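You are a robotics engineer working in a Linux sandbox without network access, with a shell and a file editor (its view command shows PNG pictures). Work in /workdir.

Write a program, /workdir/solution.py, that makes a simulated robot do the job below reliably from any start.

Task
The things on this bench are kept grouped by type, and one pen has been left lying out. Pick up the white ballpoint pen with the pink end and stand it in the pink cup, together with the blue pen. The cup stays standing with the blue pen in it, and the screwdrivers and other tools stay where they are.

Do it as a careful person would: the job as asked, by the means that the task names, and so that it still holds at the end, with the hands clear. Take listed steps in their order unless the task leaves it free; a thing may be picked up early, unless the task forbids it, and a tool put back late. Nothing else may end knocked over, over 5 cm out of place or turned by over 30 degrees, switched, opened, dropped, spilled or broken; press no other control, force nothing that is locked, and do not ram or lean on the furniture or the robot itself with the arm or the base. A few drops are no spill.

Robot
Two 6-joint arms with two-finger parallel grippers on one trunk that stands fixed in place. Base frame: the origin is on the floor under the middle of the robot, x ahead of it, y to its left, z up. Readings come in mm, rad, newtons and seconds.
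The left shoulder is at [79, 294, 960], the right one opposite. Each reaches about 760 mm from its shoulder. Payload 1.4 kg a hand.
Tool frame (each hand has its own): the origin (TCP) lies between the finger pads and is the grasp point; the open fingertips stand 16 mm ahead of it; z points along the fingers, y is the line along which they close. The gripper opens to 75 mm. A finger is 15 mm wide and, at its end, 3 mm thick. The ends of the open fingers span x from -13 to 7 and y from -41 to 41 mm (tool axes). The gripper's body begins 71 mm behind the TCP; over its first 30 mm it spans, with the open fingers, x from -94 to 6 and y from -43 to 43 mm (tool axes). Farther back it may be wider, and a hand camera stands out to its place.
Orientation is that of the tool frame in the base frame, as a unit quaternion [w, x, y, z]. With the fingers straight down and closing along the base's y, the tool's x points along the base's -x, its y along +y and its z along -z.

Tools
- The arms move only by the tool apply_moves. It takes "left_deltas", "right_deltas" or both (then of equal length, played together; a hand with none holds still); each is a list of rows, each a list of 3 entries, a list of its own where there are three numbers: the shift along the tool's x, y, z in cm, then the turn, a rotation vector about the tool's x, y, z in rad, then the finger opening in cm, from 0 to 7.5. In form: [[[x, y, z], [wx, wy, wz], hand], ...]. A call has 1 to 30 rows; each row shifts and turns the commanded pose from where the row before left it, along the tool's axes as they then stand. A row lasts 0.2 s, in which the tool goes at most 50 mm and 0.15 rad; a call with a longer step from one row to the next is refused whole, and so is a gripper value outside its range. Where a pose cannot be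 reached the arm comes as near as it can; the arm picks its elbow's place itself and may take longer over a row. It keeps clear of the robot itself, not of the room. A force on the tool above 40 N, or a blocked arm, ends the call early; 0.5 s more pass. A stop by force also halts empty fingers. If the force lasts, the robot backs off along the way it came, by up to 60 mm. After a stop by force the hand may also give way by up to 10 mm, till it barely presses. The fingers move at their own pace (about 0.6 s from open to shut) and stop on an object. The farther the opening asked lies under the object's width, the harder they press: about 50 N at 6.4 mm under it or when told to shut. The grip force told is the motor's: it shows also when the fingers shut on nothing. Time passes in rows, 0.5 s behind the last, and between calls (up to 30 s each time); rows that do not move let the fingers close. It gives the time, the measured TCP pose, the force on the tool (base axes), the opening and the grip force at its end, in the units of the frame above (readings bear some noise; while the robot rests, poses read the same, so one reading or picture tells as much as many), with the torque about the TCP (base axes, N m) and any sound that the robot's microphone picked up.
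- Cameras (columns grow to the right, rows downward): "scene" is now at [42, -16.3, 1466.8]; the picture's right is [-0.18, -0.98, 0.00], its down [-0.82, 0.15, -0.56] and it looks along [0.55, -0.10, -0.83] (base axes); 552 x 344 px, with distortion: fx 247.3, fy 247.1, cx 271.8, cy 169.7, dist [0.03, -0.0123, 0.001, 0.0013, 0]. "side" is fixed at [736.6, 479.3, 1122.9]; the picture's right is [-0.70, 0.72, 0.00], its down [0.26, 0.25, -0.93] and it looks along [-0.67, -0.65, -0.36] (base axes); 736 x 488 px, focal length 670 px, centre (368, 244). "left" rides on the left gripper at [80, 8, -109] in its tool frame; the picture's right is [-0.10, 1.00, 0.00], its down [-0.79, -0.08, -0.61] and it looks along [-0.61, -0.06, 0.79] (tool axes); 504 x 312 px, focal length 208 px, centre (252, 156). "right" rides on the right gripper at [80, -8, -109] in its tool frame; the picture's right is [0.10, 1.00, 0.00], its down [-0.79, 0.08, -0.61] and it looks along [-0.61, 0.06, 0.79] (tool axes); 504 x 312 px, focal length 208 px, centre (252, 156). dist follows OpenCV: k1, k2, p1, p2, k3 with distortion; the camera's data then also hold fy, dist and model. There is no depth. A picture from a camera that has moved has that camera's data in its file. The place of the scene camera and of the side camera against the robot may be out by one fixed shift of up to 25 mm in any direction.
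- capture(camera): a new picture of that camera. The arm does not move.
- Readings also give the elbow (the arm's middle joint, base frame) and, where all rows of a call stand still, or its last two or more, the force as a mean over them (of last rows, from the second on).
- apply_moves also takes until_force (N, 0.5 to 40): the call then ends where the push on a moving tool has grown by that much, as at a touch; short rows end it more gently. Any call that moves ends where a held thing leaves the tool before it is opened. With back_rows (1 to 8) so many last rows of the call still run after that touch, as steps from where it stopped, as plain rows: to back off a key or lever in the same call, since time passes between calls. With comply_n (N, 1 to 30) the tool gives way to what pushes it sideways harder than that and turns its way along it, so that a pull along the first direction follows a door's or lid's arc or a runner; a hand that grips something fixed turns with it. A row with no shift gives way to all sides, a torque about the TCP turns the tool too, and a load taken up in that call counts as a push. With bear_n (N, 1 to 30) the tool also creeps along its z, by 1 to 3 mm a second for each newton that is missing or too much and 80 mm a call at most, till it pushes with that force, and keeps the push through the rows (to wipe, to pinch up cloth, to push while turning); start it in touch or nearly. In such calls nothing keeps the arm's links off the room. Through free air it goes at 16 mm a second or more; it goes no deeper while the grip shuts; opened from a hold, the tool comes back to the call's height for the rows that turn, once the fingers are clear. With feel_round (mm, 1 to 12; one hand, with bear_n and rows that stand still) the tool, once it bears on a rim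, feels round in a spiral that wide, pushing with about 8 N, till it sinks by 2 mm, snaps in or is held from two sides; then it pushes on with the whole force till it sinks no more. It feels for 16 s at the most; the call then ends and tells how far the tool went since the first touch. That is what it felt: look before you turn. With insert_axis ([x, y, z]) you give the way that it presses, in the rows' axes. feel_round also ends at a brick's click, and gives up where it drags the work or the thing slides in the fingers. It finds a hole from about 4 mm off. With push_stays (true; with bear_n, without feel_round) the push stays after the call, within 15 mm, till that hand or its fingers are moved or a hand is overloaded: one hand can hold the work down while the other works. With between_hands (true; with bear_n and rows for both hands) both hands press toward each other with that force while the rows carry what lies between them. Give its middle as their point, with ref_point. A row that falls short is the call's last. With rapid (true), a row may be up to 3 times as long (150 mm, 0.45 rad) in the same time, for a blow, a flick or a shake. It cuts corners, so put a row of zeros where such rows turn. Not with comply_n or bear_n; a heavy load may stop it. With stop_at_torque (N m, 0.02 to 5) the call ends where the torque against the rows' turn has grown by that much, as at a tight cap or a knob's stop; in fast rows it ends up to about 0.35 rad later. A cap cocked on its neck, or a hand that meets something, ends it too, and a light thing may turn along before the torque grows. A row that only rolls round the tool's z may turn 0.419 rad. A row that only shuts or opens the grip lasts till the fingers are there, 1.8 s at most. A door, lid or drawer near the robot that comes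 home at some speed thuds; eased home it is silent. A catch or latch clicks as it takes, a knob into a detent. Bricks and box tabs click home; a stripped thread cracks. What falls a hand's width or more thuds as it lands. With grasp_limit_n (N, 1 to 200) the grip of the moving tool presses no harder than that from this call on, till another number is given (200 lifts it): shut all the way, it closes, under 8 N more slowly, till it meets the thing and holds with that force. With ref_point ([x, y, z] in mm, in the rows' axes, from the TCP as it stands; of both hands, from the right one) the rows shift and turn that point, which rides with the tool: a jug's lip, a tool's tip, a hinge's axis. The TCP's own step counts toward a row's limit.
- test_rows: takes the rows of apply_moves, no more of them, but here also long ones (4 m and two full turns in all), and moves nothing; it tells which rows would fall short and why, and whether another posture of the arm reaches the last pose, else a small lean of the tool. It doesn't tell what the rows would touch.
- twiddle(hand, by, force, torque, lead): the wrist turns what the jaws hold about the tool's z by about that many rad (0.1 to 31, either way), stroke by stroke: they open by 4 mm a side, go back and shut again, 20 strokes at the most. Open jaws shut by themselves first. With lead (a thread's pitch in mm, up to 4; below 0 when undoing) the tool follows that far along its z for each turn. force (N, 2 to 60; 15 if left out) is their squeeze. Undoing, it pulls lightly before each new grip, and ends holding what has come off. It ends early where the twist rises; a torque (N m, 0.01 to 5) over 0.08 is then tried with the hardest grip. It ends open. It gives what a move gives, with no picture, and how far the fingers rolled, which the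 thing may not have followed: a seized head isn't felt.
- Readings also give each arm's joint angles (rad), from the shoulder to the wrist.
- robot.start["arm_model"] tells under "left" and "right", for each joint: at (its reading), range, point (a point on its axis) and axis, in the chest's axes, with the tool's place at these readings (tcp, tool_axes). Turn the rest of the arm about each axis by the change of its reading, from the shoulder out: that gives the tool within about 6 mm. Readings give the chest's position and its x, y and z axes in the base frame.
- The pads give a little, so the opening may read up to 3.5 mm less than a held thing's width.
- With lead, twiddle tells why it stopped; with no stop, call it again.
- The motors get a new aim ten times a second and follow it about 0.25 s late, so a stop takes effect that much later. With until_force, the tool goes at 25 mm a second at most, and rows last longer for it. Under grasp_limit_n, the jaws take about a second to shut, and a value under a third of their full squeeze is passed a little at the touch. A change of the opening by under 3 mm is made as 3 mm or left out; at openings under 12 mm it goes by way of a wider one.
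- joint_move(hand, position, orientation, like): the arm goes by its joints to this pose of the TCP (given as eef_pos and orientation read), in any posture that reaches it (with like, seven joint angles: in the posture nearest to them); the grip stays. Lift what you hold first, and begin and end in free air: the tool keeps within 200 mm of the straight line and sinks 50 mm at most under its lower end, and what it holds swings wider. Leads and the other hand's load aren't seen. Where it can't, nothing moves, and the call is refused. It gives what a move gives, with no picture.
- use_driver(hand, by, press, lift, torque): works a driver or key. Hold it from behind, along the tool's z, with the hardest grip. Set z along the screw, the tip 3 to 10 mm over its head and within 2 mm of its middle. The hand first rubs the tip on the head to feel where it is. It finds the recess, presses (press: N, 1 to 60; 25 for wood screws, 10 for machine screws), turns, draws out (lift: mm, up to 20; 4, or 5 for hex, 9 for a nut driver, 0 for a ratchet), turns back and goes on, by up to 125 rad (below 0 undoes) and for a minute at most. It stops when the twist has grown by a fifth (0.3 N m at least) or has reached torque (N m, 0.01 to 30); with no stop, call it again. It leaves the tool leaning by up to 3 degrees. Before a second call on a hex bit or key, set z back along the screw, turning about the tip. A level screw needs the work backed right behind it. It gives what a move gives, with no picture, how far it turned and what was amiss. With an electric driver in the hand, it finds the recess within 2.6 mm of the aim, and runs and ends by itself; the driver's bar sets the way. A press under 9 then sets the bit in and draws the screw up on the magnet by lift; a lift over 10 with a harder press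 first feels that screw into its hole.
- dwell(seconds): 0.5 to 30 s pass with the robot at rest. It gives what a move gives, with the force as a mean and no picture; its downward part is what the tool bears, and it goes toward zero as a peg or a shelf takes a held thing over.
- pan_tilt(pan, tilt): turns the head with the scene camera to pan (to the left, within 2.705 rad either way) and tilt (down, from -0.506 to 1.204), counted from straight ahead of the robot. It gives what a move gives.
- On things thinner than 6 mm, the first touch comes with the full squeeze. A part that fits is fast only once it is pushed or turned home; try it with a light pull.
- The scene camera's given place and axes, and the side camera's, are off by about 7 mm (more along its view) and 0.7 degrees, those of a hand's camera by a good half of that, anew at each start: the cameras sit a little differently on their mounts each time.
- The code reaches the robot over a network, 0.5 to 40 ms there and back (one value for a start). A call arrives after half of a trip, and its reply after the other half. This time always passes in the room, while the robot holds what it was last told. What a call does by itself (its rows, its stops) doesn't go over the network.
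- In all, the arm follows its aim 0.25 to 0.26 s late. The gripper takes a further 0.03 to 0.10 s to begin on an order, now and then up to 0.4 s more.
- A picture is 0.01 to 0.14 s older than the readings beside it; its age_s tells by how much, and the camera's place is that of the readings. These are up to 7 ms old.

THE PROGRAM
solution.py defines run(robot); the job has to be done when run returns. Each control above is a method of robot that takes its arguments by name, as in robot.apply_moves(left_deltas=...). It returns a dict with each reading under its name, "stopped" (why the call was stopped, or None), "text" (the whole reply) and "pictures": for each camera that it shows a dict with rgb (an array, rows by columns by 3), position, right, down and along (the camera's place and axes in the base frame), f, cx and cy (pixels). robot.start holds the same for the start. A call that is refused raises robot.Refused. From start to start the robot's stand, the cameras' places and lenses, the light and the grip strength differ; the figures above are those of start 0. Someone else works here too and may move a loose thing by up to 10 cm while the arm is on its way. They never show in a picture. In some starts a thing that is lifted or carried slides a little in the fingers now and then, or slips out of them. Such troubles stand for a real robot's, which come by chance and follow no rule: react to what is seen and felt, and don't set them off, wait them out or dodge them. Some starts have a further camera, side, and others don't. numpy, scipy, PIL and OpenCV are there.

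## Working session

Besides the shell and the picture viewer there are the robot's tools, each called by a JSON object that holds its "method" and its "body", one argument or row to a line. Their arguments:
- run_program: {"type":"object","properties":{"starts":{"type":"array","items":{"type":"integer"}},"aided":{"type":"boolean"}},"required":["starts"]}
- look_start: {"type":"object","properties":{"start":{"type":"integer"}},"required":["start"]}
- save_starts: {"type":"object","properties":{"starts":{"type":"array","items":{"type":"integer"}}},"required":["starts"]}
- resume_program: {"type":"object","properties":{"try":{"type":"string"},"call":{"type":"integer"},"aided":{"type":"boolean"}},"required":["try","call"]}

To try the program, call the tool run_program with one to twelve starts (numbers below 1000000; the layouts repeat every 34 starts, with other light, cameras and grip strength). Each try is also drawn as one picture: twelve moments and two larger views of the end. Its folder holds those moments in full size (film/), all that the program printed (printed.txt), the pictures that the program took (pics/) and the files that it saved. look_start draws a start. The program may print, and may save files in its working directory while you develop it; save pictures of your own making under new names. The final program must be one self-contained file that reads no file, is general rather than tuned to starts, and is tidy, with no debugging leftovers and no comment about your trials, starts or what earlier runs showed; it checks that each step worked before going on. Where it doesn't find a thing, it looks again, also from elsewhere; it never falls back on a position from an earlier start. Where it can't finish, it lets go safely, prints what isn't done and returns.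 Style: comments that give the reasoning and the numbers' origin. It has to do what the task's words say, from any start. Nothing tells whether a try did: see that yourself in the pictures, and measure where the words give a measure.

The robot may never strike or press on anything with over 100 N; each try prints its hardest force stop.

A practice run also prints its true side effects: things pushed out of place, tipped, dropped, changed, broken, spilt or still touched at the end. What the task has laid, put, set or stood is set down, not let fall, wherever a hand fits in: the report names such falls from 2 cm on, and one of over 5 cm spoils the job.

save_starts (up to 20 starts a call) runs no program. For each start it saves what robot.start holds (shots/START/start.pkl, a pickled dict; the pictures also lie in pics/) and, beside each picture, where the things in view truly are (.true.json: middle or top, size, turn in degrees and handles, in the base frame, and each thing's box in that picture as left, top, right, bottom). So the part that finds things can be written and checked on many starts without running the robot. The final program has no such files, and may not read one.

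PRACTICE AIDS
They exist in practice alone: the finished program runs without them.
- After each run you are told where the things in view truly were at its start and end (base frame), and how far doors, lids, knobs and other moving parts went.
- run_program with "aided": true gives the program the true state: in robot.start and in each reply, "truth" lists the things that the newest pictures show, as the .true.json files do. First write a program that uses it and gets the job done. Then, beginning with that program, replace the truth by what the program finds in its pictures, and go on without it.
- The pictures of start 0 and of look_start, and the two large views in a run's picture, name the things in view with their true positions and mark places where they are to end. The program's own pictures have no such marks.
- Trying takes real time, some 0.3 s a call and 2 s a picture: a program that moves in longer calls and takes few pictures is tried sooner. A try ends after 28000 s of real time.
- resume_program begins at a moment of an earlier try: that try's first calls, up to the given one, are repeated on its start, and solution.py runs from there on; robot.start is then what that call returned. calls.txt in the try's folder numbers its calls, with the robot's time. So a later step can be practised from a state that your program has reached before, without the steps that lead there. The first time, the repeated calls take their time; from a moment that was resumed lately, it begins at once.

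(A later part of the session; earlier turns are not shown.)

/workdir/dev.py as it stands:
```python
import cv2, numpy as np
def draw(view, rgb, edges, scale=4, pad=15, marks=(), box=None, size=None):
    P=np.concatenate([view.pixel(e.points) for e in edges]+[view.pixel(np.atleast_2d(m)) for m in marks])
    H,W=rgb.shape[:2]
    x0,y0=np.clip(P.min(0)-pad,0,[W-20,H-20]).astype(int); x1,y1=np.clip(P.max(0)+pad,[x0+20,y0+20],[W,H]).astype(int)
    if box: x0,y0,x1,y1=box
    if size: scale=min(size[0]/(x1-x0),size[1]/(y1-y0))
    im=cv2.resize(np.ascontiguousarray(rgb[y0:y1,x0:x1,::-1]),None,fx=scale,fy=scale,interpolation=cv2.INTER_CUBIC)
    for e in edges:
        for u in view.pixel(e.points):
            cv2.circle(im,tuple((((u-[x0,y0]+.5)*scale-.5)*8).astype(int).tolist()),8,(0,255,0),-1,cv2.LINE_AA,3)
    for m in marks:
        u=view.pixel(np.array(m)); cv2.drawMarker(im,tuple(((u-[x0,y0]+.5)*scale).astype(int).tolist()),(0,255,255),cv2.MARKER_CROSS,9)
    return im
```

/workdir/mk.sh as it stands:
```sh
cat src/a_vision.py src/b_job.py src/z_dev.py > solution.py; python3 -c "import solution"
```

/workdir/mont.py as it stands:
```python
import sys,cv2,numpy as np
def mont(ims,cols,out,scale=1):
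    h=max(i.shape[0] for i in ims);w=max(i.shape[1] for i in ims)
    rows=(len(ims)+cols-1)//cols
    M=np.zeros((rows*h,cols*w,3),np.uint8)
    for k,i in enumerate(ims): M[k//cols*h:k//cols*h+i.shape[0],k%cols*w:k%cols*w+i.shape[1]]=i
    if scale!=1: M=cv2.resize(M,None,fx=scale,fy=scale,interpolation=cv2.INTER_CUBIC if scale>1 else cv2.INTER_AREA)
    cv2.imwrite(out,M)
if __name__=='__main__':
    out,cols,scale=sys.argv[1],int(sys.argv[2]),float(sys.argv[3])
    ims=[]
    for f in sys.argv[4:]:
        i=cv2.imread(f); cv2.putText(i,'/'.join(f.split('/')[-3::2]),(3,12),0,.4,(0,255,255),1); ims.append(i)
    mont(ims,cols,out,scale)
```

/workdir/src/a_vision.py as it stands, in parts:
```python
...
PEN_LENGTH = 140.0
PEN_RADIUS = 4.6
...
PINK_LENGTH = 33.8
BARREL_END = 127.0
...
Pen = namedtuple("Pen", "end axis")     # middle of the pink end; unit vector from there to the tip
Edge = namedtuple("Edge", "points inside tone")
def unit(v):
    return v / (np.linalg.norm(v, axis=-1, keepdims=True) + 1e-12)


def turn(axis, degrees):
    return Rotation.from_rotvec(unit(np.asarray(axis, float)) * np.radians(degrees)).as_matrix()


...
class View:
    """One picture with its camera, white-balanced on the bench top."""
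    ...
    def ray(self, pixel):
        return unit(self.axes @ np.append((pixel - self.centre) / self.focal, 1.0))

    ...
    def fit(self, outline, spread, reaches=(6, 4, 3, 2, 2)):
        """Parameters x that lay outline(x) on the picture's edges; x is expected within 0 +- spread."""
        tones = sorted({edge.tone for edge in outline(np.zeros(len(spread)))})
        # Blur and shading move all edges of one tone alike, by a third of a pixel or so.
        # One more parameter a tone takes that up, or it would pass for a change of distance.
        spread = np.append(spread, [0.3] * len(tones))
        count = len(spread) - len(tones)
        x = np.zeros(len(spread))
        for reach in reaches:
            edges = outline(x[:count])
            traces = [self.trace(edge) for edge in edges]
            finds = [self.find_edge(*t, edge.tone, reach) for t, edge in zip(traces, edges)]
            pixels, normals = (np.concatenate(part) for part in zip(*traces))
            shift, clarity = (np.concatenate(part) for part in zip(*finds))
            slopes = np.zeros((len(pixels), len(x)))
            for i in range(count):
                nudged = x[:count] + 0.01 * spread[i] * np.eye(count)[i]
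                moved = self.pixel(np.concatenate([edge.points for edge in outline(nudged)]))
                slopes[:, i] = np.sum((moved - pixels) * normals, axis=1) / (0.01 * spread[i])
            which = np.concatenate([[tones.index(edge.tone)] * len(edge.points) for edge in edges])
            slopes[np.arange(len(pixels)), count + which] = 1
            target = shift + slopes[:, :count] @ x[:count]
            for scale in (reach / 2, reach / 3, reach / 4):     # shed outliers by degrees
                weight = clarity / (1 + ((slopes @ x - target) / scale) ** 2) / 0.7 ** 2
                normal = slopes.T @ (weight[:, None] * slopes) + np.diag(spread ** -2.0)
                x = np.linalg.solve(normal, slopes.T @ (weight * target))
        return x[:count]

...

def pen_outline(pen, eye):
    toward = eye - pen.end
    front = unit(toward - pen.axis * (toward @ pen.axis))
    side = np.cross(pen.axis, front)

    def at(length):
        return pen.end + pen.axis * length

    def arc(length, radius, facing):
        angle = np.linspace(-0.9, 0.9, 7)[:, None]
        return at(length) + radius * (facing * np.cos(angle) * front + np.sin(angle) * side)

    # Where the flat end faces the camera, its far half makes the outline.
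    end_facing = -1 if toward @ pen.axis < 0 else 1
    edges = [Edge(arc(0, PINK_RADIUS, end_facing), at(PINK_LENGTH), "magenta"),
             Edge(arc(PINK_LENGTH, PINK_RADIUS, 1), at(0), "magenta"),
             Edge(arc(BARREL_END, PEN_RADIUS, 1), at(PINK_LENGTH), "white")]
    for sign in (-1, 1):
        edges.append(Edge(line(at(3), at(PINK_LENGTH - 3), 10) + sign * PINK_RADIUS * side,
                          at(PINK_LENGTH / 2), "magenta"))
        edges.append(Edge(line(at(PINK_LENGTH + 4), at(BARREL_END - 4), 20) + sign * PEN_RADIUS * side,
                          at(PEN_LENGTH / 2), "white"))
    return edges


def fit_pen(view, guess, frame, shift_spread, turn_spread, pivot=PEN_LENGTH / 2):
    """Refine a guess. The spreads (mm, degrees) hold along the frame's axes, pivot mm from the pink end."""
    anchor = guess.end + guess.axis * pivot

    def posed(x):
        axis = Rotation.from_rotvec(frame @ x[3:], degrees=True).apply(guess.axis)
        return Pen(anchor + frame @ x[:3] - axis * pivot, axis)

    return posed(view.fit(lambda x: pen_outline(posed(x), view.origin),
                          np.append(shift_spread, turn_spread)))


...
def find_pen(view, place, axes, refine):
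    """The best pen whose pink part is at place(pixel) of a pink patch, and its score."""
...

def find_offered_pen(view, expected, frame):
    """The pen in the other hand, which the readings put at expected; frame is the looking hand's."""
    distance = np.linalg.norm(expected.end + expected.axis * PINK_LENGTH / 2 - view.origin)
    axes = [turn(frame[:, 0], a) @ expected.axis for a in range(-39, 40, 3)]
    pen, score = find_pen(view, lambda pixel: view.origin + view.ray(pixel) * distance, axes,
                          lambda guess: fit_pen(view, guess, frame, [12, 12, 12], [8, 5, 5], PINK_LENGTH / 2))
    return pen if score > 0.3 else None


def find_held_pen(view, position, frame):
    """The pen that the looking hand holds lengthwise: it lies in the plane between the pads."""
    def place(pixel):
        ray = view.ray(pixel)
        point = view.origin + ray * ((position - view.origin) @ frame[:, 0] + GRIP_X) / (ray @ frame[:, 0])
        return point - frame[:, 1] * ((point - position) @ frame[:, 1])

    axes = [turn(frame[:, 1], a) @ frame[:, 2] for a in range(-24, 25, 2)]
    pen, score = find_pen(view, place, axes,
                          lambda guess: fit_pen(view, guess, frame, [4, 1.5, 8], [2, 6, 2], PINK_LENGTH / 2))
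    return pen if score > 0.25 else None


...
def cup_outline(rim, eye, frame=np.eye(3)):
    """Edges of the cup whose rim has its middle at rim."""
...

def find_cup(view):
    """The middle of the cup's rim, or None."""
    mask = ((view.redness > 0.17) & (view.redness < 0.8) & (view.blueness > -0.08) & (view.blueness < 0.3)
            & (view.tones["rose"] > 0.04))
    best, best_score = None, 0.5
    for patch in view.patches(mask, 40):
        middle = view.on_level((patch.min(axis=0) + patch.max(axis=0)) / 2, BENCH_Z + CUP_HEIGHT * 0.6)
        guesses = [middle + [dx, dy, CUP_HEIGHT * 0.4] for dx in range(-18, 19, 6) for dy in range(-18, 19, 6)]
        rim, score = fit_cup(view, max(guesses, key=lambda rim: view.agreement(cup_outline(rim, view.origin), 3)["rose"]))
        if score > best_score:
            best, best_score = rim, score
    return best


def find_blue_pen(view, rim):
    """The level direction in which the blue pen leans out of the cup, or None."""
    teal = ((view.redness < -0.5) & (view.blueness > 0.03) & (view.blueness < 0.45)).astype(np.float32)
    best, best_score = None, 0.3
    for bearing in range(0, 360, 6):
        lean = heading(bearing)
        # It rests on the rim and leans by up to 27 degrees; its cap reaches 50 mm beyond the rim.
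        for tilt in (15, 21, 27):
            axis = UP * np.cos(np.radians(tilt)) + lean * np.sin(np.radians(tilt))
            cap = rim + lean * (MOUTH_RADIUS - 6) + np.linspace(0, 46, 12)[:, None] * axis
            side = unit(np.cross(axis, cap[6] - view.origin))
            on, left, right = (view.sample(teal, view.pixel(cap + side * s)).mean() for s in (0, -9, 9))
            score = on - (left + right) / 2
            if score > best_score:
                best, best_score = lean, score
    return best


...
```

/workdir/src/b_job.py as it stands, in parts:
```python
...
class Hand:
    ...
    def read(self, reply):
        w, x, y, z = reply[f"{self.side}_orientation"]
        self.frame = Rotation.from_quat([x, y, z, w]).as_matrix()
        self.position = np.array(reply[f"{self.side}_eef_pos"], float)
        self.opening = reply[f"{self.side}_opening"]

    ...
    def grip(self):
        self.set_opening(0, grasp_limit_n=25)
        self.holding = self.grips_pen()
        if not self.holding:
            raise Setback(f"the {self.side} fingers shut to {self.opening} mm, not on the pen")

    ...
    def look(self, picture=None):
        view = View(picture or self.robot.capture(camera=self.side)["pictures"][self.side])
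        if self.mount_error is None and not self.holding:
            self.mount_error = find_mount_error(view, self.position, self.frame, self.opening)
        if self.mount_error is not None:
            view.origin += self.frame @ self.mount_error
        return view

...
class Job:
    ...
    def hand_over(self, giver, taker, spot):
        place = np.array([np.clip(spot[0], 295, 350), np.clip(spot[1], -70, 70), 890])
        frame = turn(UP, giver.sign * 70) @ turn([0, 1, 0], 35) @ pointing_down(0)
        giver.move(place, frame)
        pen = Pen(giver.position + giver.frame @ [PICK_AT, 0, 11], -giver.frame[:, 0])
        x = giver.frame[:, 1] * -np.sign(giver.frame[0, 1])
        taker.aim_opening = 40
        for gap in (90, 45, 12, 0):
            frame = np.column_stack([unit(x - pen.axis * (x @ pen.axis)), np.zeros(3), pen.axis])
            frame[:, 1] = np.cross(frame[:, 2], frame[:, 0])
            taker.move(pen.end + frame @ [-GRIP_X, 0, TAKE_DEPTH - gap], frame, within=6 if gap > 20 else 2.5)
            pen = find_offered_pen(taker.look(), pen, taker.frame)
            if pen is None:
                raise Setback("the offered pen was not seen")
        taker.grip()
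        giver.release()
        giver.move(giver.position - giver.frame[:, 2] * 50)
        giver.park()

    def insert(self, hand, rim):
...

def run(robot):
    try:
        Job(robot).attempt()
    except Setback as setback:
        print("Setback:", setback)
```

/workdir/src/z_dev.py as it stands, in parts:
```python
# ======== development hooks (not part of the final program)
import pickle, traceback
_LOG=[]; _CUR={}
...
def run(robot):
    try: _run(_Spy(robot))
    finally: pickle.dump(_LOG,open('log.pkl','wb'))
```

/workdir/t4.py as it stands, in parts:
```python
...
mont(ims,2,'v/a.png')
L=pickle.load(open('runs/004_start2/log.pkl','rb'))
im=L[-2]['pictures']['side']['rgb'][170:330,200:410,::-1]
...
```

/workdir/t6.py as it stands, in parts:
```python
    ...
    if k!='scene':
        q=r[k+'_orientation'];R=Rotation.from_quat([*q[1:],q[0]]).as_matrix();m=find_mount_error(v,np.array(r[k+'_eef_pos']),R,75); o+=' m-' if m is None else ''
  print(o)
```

{"method": "run_program", "body": {
  "starts": [2],
  "aided": true
}}

```text
start 2: the program ran to its end; ended at 32 s after 31 calls; force stops 0; side effects: white pen is still touched; picture: runs/006_start2/film.png
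truly, at the start (base frame, mm): ballpoint pen middle [301.0, -57.0, 768.0], turned -90.0 degrees; cup top [360.0, 100.0, 764.0], turned -90.0 degrees; gel pen middle [354.0, 113.0, 815.0], turned -96.0 degrees; ribbon cable middle [339.0, -133.0, 774.0], turned -99.0 degrees; phone battery middle [344.0, -136.0, 773.0], turned -99.0 degrees; speaker module middle [282.0, -126.0, 771.0], turned -99.0 degrees; opened phone middle [351.0, -137.0, 772.0], turned -99.0 degrees; repair mat middle [351.0, -124.0, 761.0], turned -88.0 degrees; board cover middle [406.0, -146.0, 779.0], turned -99.0 degrees; pen cup middle [360.0, 100.0, 790.0], turned -90.0 degrees; near clamp screw middle [286.0, 193.0, 772.0], turned to -0.0 degrees (shut -3240.0, open 3240.0); near holder jaw middle [334.0, 200.0, 776.0], slid to 0.0 (shut -18.0, open 18.0); glue tube middle [503.0, -105.0, 867.0], turned -90.0 degrees; phone back cover middle [412.0, -94.0, 767.0], turned -87.0 degrees; cross screwdriver middle [503.0, -168.0, 849.0], turned -90.0 degrees; precision screwdriver middle [376.0, -231.0, 768.0], turned -90.0 degrees
truly, at the end (base frame, mm): ballpoint pen middle [304.0, -34.0, 886.0], turned -172.0 degrees; cup top [360.0, 100.0, 764.0], turned -90.0 degrees; speaker module middle [282.0, -126.0, 771.0], turned -99.0 degrees; ribbon cable middle [339.0, -134.0, 774.0], turned -99.0 degrees; phone battery middle [344.0, -136.0, 773.0], turned -99.0 degrees; opened phone middle [351.0, -137.0, 772.0], turned -99.0 degrees; repair mat middle [351.0, -124.0, 761.0], turned -88.0 degrees; sim tray middle [415.0, -71.0, 765.0], turned -104.0 degrees; phone back cover middle [412.0, -94.0, 767.0], turned -87.0 degrees; board cover middle [406.0, -146.0, 779.0], turned -99.0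 degrees; tape scrap middle [319.0, 77.0, 760.0], turned -90.0 degrees; gel pen middle [354.0, 113.0, 815.0], turned -96.0 degrees; foam scrap middle [397.0, 48.0, 761.0], turned -90.0 degrees; pen cup middle [360.0, 100.0, 790.0], turned -90.0 degrees; dropper cap middle [448.0, 57.0, 809.0], turned -90.0 degrees; pry tool middle [498.0, -3.0, 820.0], turned -84.0 degrees
truly, parts that move: near clamp screw turns from -3240 (shut) to 3240 (open) degrees: -0 at the start, -0 to -0 on the way, -0 at the end; near holder jaw slides from -18 (shut) to 18 (open) mm: 0 at the start, 0 to 0 on the way, 0 at the end; leg of the blue tweezers turns from 0 (shut) to 4 (open) degrees: -0 at the start, -0 to -0 on the way, -0 at the end
.0, 113.0, 815.0]/-96.0/27
   > find_lying_pen end [230.6, -46.9, 767.9] axis [0.999, 0.024, 0.037] score 1.00
  #7 t7.8 r n2 [274.6, -44.6, 805.3] F[-0.7, -0.2, 1.2] op33.6 
  #8 CAP2 right PEN=[301.0, -57.0, 768.0]/-90.0/90 CUP=[360.0, 100.0, 790.0]/-90.0/0 GEL=[354.0, 113.0, 815.0]/-96.0/27
   > find_lying_pen end [231.1, -47.8, 766.5] axis [0.999, 0.022, 0.041] score 1.00
  #9 t9.4 r n2 [302.2, -50.2, 789.8] F[-4.5, -1.8, 0.6] op33.6 
  #10 t10.2 r n1 [305.5, -47.1, 790.0] F[-2.6, -1.9, 0.2] op33.6 
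  #11 t10.9 r n1 [306.3, -46.3, 789.4] F[-2.4, -1.2, 0.8] op33.6 
  #12 t11.6 r n1 [305.5, -46.6, 786.1] F[-3.4, -2.9, 1.2] op33.6 
  #13 t12.4 r n1 [305.8, -46.5, 782.4] F[-3.1, -2.5, 1.3] op33.6 
  #14 t13.1 r n1 [306.6, -45.6, 780.8] F[-0.6, -0.9, 0.5] op33.4 
  #15 t13.8 r n1 [306.8, -45.5, 780.5] F[-1.0, -3.0, 3.4] op33.4 
  #16 t14.6 r n1 [306.8, -45.5, 780.3] F[-3.2, -2.7, 4.6] op33.4 
  #17 t15.3 r n1 [307.0, -45.6, 780.1] F[-2.1, -2.6, 7.0] op33.4 
  #18 t16.0 r n1 [307.0, -45.5, 779.9] F[-2.3, -2.6, 7.8] op33.4 
  #19 t18.2 r n2 [309.1, -37.4, 779.4] F[-2.5, -0.9, 5.9] op9.0 
  #20 t19.5 r n4 [303.9, -46.5, 799.3] F[-0.6, -1.5, -2.5] op9.0 
  #21 t20.6 r n3 [310.7, -39.3, 818.9] F[2.6, 2.0, -0.3] op9.0 
  #22 t23.6 r n12 [306.1, -44.0, 892.4] F[3.8, 1.8, -1.7] op9.0 
  #23 t26.1 l n10 [255.6, 79.9, 972.3] F[5.9, -0.9, 2.0] op40.0 
  #24 CAP3 left PEN=[304.0, -34.0, 886.0]/-172.0/58 CUP=[360.0, 100.0, 790.0]/-90.0/0 GEL=[354.0, 113.0, 815.0]/-96.0/27
   > find_offered_pen end [258.6, 46.1, 951.8] axis [0.383, -0.77, -0.51] score 0.68
  #25 t27.2 l n2 [242.0, 69.3, 970.2] F[1.9, 0.2, 2.0] op40.0 
  #26 CAP4 left PEN=[304.0, -34.0, 886.0]/-172.0/58 CUP=[360.0, 100.0, 790.0]/-90.0/0 GEL=[354.0, 113.0, 815.0]/-96.0/27
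   > find_offered_pen end [238.5, 53.8, 956.2] axis [0.452, -0.74, -0.499] score 0.69
  #27 t28.3 l n2 [236.4, 52.4, 956.7] F[0.3, 2.0, 2.9] op40.0 
  #28 CAP5 left PEN=[304.0, -34.0, 886.0]/-172.0/58 CUP=[360.0, 100.0, 790.0]/-90.0/0 GEL=[354.0, 113.0, 815.0]/-96.0/27
   > find_offered_pen end [235.2, 45.2, 950.3] axis [0.509, -0.716, -0.478] score 0.65
  #29 t29.4 l n2 [238.6, 34.8, 945.5] F[0.3, 1.7, 3.1] op40.0 
  #30 CAP6 left PEN=[304.0, -34.0, 886.0]/-172.0/58 CUP=[360.0, 100.0, 790.0]/-90.0/0 GEL=[354.0, 113.0, 815.0]/-96.0/27
   > find_offered_pen end [235.0, 38.5, 944.4] axis [0.541, -0.701, -0.464] score 0.66
  #31 t32.1 l n2 [238.1, 34.7, 944.0] F[-0.8, 0.7, 0.4] op0.0 
Setback: the left fingers shut to 0.0 mm, not on the pen
```

```bash
cd /workdir; cat > show.py <<'E'
import sys,pickle,glob; sys.path.insert(0,'src')
from a_vision import *
from mont import mont
from dev import draw
def rundir(a): return sorted(glob.glob(f'runs/{int(a):03d}_*'))[0]
def load(a): return pickle.load(open(rundir(a)+'/log.pkl','rb'))
def pose(r,h):
    q=r[h+'_orientation']; return np.array(r[h+'_eef_pos'],float), Rotation.from_quat([*q[1:],q[0]]).as_matrix()
def overlay(c,size=(500,400),full=False,tag=''):
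    v=View(c['pic']); E=[];M=[]
    for name,o,origin,a in c['finds']:
        if o is None or 'mount' in name: continue
        v.origin=origin
        if name=='find_cup': E+=cup_outline(o,v.origin); rim=o; M.append(o)
        elif name=='find_blue_pen': M.append(np.array(a[0])+(o if np.linalg.norm(o)<2 else 0)*30)
        elif isinstance(o,tuple) and len(o)==2: pen=Pen(*o); E+=pen_outline(pen,v.origin); M.append(pen.end+140*pen.axis)
    rgb=c['pic']['rgb']; H,W=rgb.shape[:2]
    if not E: E=[Edge(v.origin[None]+v.axes[:,2]*100,None,None)]; full=True
    im=draw(v,rgb,E,size=size,pad=25,marks=M,box=(0,0,W,H) if full else None)
    cv2.putText(im,tag+c['cam'],(3,14),0,.5,(0,255,255),1); return im
if __name__=='__main__':
    ims=[]; full='-f' in sys.argv; args=[a for a in sys.argv[1:] if a!='-f']
    for a in args:
        r,_,idx=a.partition(':'); L=load(r)
        for i in ([int(i) for i in idx.split(',')] if idx else range(len(L))):
            if i<len(L): ims.append(overlay(L[i],(504,312) if full else (330,330),full,f'{r}:{i%len(L)} '))
    mont(ims,min(len(ims),3 if full else 5),'v/a.png')
E
python3 show.py 6:2,3,4,5,6
```

```text
(no output)
```

View /workdir/v/a.png

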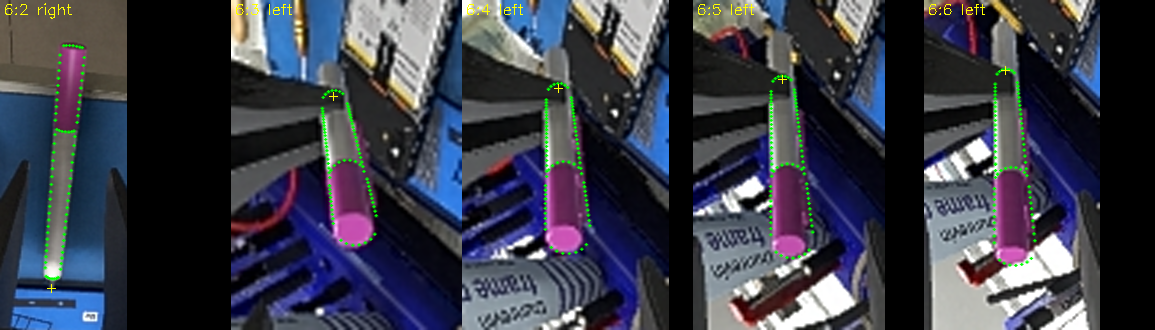

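```bash
cd /workdir; python3 - <<'E'
s=open('src/a_vision.py').read()
a=s.index('def find_offered_pen');b=s.index('def find_held_pen')
s=s[:a]+'''def find_offered_pen(view, expected, frame):
    """The pen in the other hand; frame is the looking hand's.

    Seen nearly end-on, its distance cannot be told, so that is kept as expected.
    """
    distance = np.linalg.norm(expected.end + expected.axis * PINK_LENGTH / 2 - view.origin)

    def refine(guess):
        sight = unit(guess.end + guess.axis * PINK_LENGTH / 2 - view.origin)
        across = unit(np.cross(sight, frame[:, 0]))
        return fit_pen(view, guess, np.column_stack([np.cross(across, sight), across, sight]),
                       [6, 6, 0.1], [5, 0.3, 5], PINK_LENGTH / 2, to_tip=False)

    axes = [turn(frame[:, 0], a) @ expected.axis for a in range(-39, 40, 3)]
    pen, score = find_pen(view, lambda pixel: view.origin + view.ray(pixel) * distance, axes, refine)
    return pen if score > 0.25 else None


'''+s[b:]
s=s.replace('pivot=PEN_LENGTH / 2):','pivot=PEN_LENGTH / 2, to_tip=True):').replace('''pen_outline(posed(x), view.origin),
''','''pen_outline(posed(x), view.origin, to_tip),
''').replace('def pen_outline(pen, eye):','def pen_outline(pen, eye, to_tip=True):')
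s=s.replace('''at(0), "magenta"),
             Edge(arc(BARREL_END, PEN_RADIUS, 1), at(PINK_LENGTH), "white")]
''','''at(0), "magenta")]
    if to_tip:
        edges.append(Edge(arc(BARREL_END, PEN_RADIUS, 1), at(PINK_LENGTH), "white"))
''')
s=s.replace('''        spread = np.append(spread, [0.3] * len(tones))''','''        spread = np.append(spread, [0.8 if tone in ("magenta", "white") else 0.3 for tone in tones])''')
open('src/a_vision.py','w').write(s)
s=open('src/b_job.py').read()
s=s.replace('''        for gap in (90, 45, 12, 0):''','''        giver.look()
        for gap in (80, 30, 0):''').replace('''        taker.grip()
''','''        giver.look()
        taker.grip()
        giver.look()
''')
open('src/b_job.py','w').write(s)
s=open('src/z_dev.py').read()
s=s.replace('''    finally: pickle''','''    except Exception: traceback.print_exc(file=sys.stdout)
    finally:
        sys.stdout.flush(); sys.stdout=sys.__stdout__; pickle''').replace('import pickle,','import sys, pickle,')
s=s.replace('''def run(robot):
''','''class _Tee:
    def __init__(s): s.f=open('trace.txt','w')
    def write(s,t):
        s.f.write(t)
        if t.strip() and not t.startswith('  ') and s.new: sys.__stdout__.write(t[:200]+'\\n')
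        s.new=t.endswith('\\n')
    new=True
    def flush(s): s.f.flush()
def run(robot):
    sys.stdout=_Tee()
''')
s=s.replace("pickle.dump","pickle.dump")
open('src/z_dev.py','w').write(s)
s=open('src/b_job.py').read()
s=s.replace('print("Setback:", setback)','print(f"Setback: {setback}")')
open('src/b_job.py','w').write(s)
E
sh mk.sh
```

```text
(no output)
```

{"method": "run_program", "body": {
  "starts": [2,9],
  "aided": true
}}

```text
start 2: the program ran to its end; ended at 28 s after 27 calls; force stops 0; side effects: white pen is still touched; picture: runs/007_start2/film.png
truly, at the start (base frame, mm): ballpoint pen middle [301.0, -57.0, 768.0], turned -90.0 degrees; cup top [360.0, 100.0, 764.0], turned -90.0 degrees; gel pen middle [354.0, 113.0, 815.0], turned -96.0 degrees; ribbon cable middle [339.0, -133.0, 774.0], turned -99.0 degrees; phone battery middle [344.0, -136.0, 773.0], turned -99.0 degrees; speaker module middle [282.0, -126.0, 771.0], turned -99.0 degrees; opened phone middle [351.0, -137.0, 772.0], turned -99.0 degrees; repair mat middle [351.0, -124.0, 761.0], turned -88.0 degrees; board cover middle [406.0, -146.0, 779.0], turned -99.0 degrees; pen cup middle [360.0, 100.0, 790.0], turned -90.0 degrees; near clamp screw middle [286.0, 193.0, 772.0], turned to -0.0 degrees (shut -3240.0, open 3240.0); near holder jaw middle [334.0, 200.0, 776.0], slid to 0.0 (shut -18.0, open 18.0); glue tube middle [503.0, -105.0, 867.0], turned -90.0 degrees; phone back cover middle [412.0, -94.0, 767.0], turned -87.0 degrees; cross screwdriver middle [503.0, -168.0, 849.0], turned -90.0 degrees; precision screwdriver middle [376.0, -231.0, 768.0], turned -90.0 degrees
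truly, at the end (base frame, mm): ballpoint pen middle [305.0, -33.0, 886.0], turned -31.0 degrees; cup top [360.0, 100.0, 764.0], turned -90.0 degrees; speaker module middle [282.0, -126.0, 771.0], turned -99.0 degrees; ribbon cable middle [339.0, -133.0, 774.0], turned -99.0 degrees; phone battery middle [344.0, -136.0, 773.0], turned -99.0 degrees; opened phone middle [351.0, -137.0, 772.0], turned -99.0 degrees; repair mat middle [351.0, -124.0, 761.0], turned -88.0 degrees; gel pen middle [354.0, 113.0, 815.0], turned -96.0 degrees; sim tray middle [415.0, -71.0, 765.0], turned -104.0 degrees; phone back cover middle [412.0, -94.0, 767.0], turned -87.0 degrees; board cover middle [406.0, -146.0, 779.0], turned -99.0 degrees; pen cup middle [360.0, 100.0, 790.0], turned -90.0 degrees; tape scrap middle [319.0, 77.0, 760.0], turned -90.0 degrees; foam scrap middle [397.0, 48.0, 761.0], turned -90.0 degrees; dropper cap middle [448.0, 57.0, 809.0], turned -90.0 degrees; pry tool middle [498.0, -3.0, 820.0], turned -84.0 degrees
truly, parts that move: near clamp screw turns from -3240 (shut) to 3240 (open) degrees: -0 at the start, -0 to -0 on the way, -0 at the end; near holder jaw slides from -18 (shut) to 18 (open) mm: 0 at the start, 0 to 0 on the way, 0 at the end; leg of the blue tweezers turns from 0 (shut) to 4 (open) degrees: -0 at the start, -0 to -0 on the way, -0 at the end
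Setback: the offered pen was not seen

start 9: the program ran to its end; ended at 27 s after 27 calls; force stops 0; side effects: white pen is still touched; picture: runs/007_start9/film.png
truly, at the start (base frame, mm): ballpoint pen middle [301.0, -57.0, 768.0], turned -90.0 degrees; cup top [360.0, 100.0, 764.0], turned -90.0 degrees; gel pen middle [354.0, 113.0, 815.0], turned -96.0 degrees; near holder jaw middle [334.0, 200.0, 776.0], slid to 0.0 (shut -18.0, open 18.0); pen cup middle [360.0, 100.0, 790.0], turned -90.0 degrees; far holder jaw middle [403.0, 208.0, 776.0], slid to 0.0 (shut -18.0, open 18.0); board holder middle [368.0, 215.0, 770.0], turned -83.0 degrees; near clamp screw middle [286.0, 193.0, 772.0], turned to -0.0 degrees (shut -3240.0, open 3240.0); far clamp screw middle [452.0, 215.0, 772.0], turned to 0.0 degrees (shut -3240.0, open 3240.0); dropper cap middle [448.0, 57.0, 809.0], turned -90.0 degrees; dropper cap middle [495.0, 63.0, 811.0], turned -90.0 degrees; glue remover bottle middle [448.0, 57.0, 779.0], turned -90.0 degrees; foam scrap middle [397.0, 48.0, 761.0], turned -90.0 degrees; tissue middle [553.0, 168.0, 824.0], its own corners [[500.0, 148.0, 766.0], [471.0, 179.0, 837.0], [601.0, 229.0, 848.0], [638.0, 155.0, 813.0]], 61% lying open; sim adapter box middle [482.0, 277.0, 776.0], turned -74.0 degrees; flux bottle middle [495.0, 63.0, 780.0], turned -90.0 degrees
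truly, at the end (base frame, mm): ballpoint pen middle [299.0, -50.0, 893.0], turned 142.0 degrees; cup top [360.0, 100.0, 764.0], turned -90.0 degrees; speaker module middle [282.0, -126.0, 771.0], turned -99.0 degrees; ribbon cable middle [339.0, -133.0, 774.0], turned -99.0 degrees; phone battery middle [344.0, -136.0, 773.0], turned -99.0 degrees; opened phone middle [351.0, -137.0, 772.0], turned -99.0 degrees; repair mat middle [351.0, -124.0, 761.0], turned -88.0 degrees; sim tray middle [415.0, -71.0, 765.0], turned -104.0 degrees; phone back cover middle [412.0, -94.0, 767.0], turned -87.0 degrees; board cover middle [406.0, -146.0, 779.0], turned -99.0 degrees; gel pen middle [354.0, 113.0, 815.0], turned -96.0 degrees; tape scrap middle [319.0, 77.0, 760.0], turned -90.0 degrees; foam scrap middle [397.0, 48.0, 761.0], turned -90.0 degrees; pen cup middle [360.0, 100.0, 790.0], turned -90.0 degrees; glue tube middle [503.0, -105.0, 867.0], turned -90.0 degrees; pry tool middle [498.0, -3.0, 820.0], turned -84.0 degrees
truly, parts that move: near holder jaw slides from -18 (shut) to 18 (open) mm: 0 at the start, 0 to 0 on the way, 0 at the end; far holder jaw slides from -18 (shut) to 18 (open) mm: 0 at the start, 0 to 0 on the way, 0 at the end; near clamp screw turns from -3240 (shut) to 3240 (open) degrees: -0 at the start, -0 to -0 on the way, -0 at the end; far clamp screw turns from -3240 (shut) to 3240 (open) degrees: 0 at the start, 0 to 0 on the way, 0 at the end; leg of the blue tweezers turns from 0 (shut) to 4 (open) degrees: -0 at the start, -0 to -0 on the way, -0 at the end
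Setback: the offered pen was not seen
```

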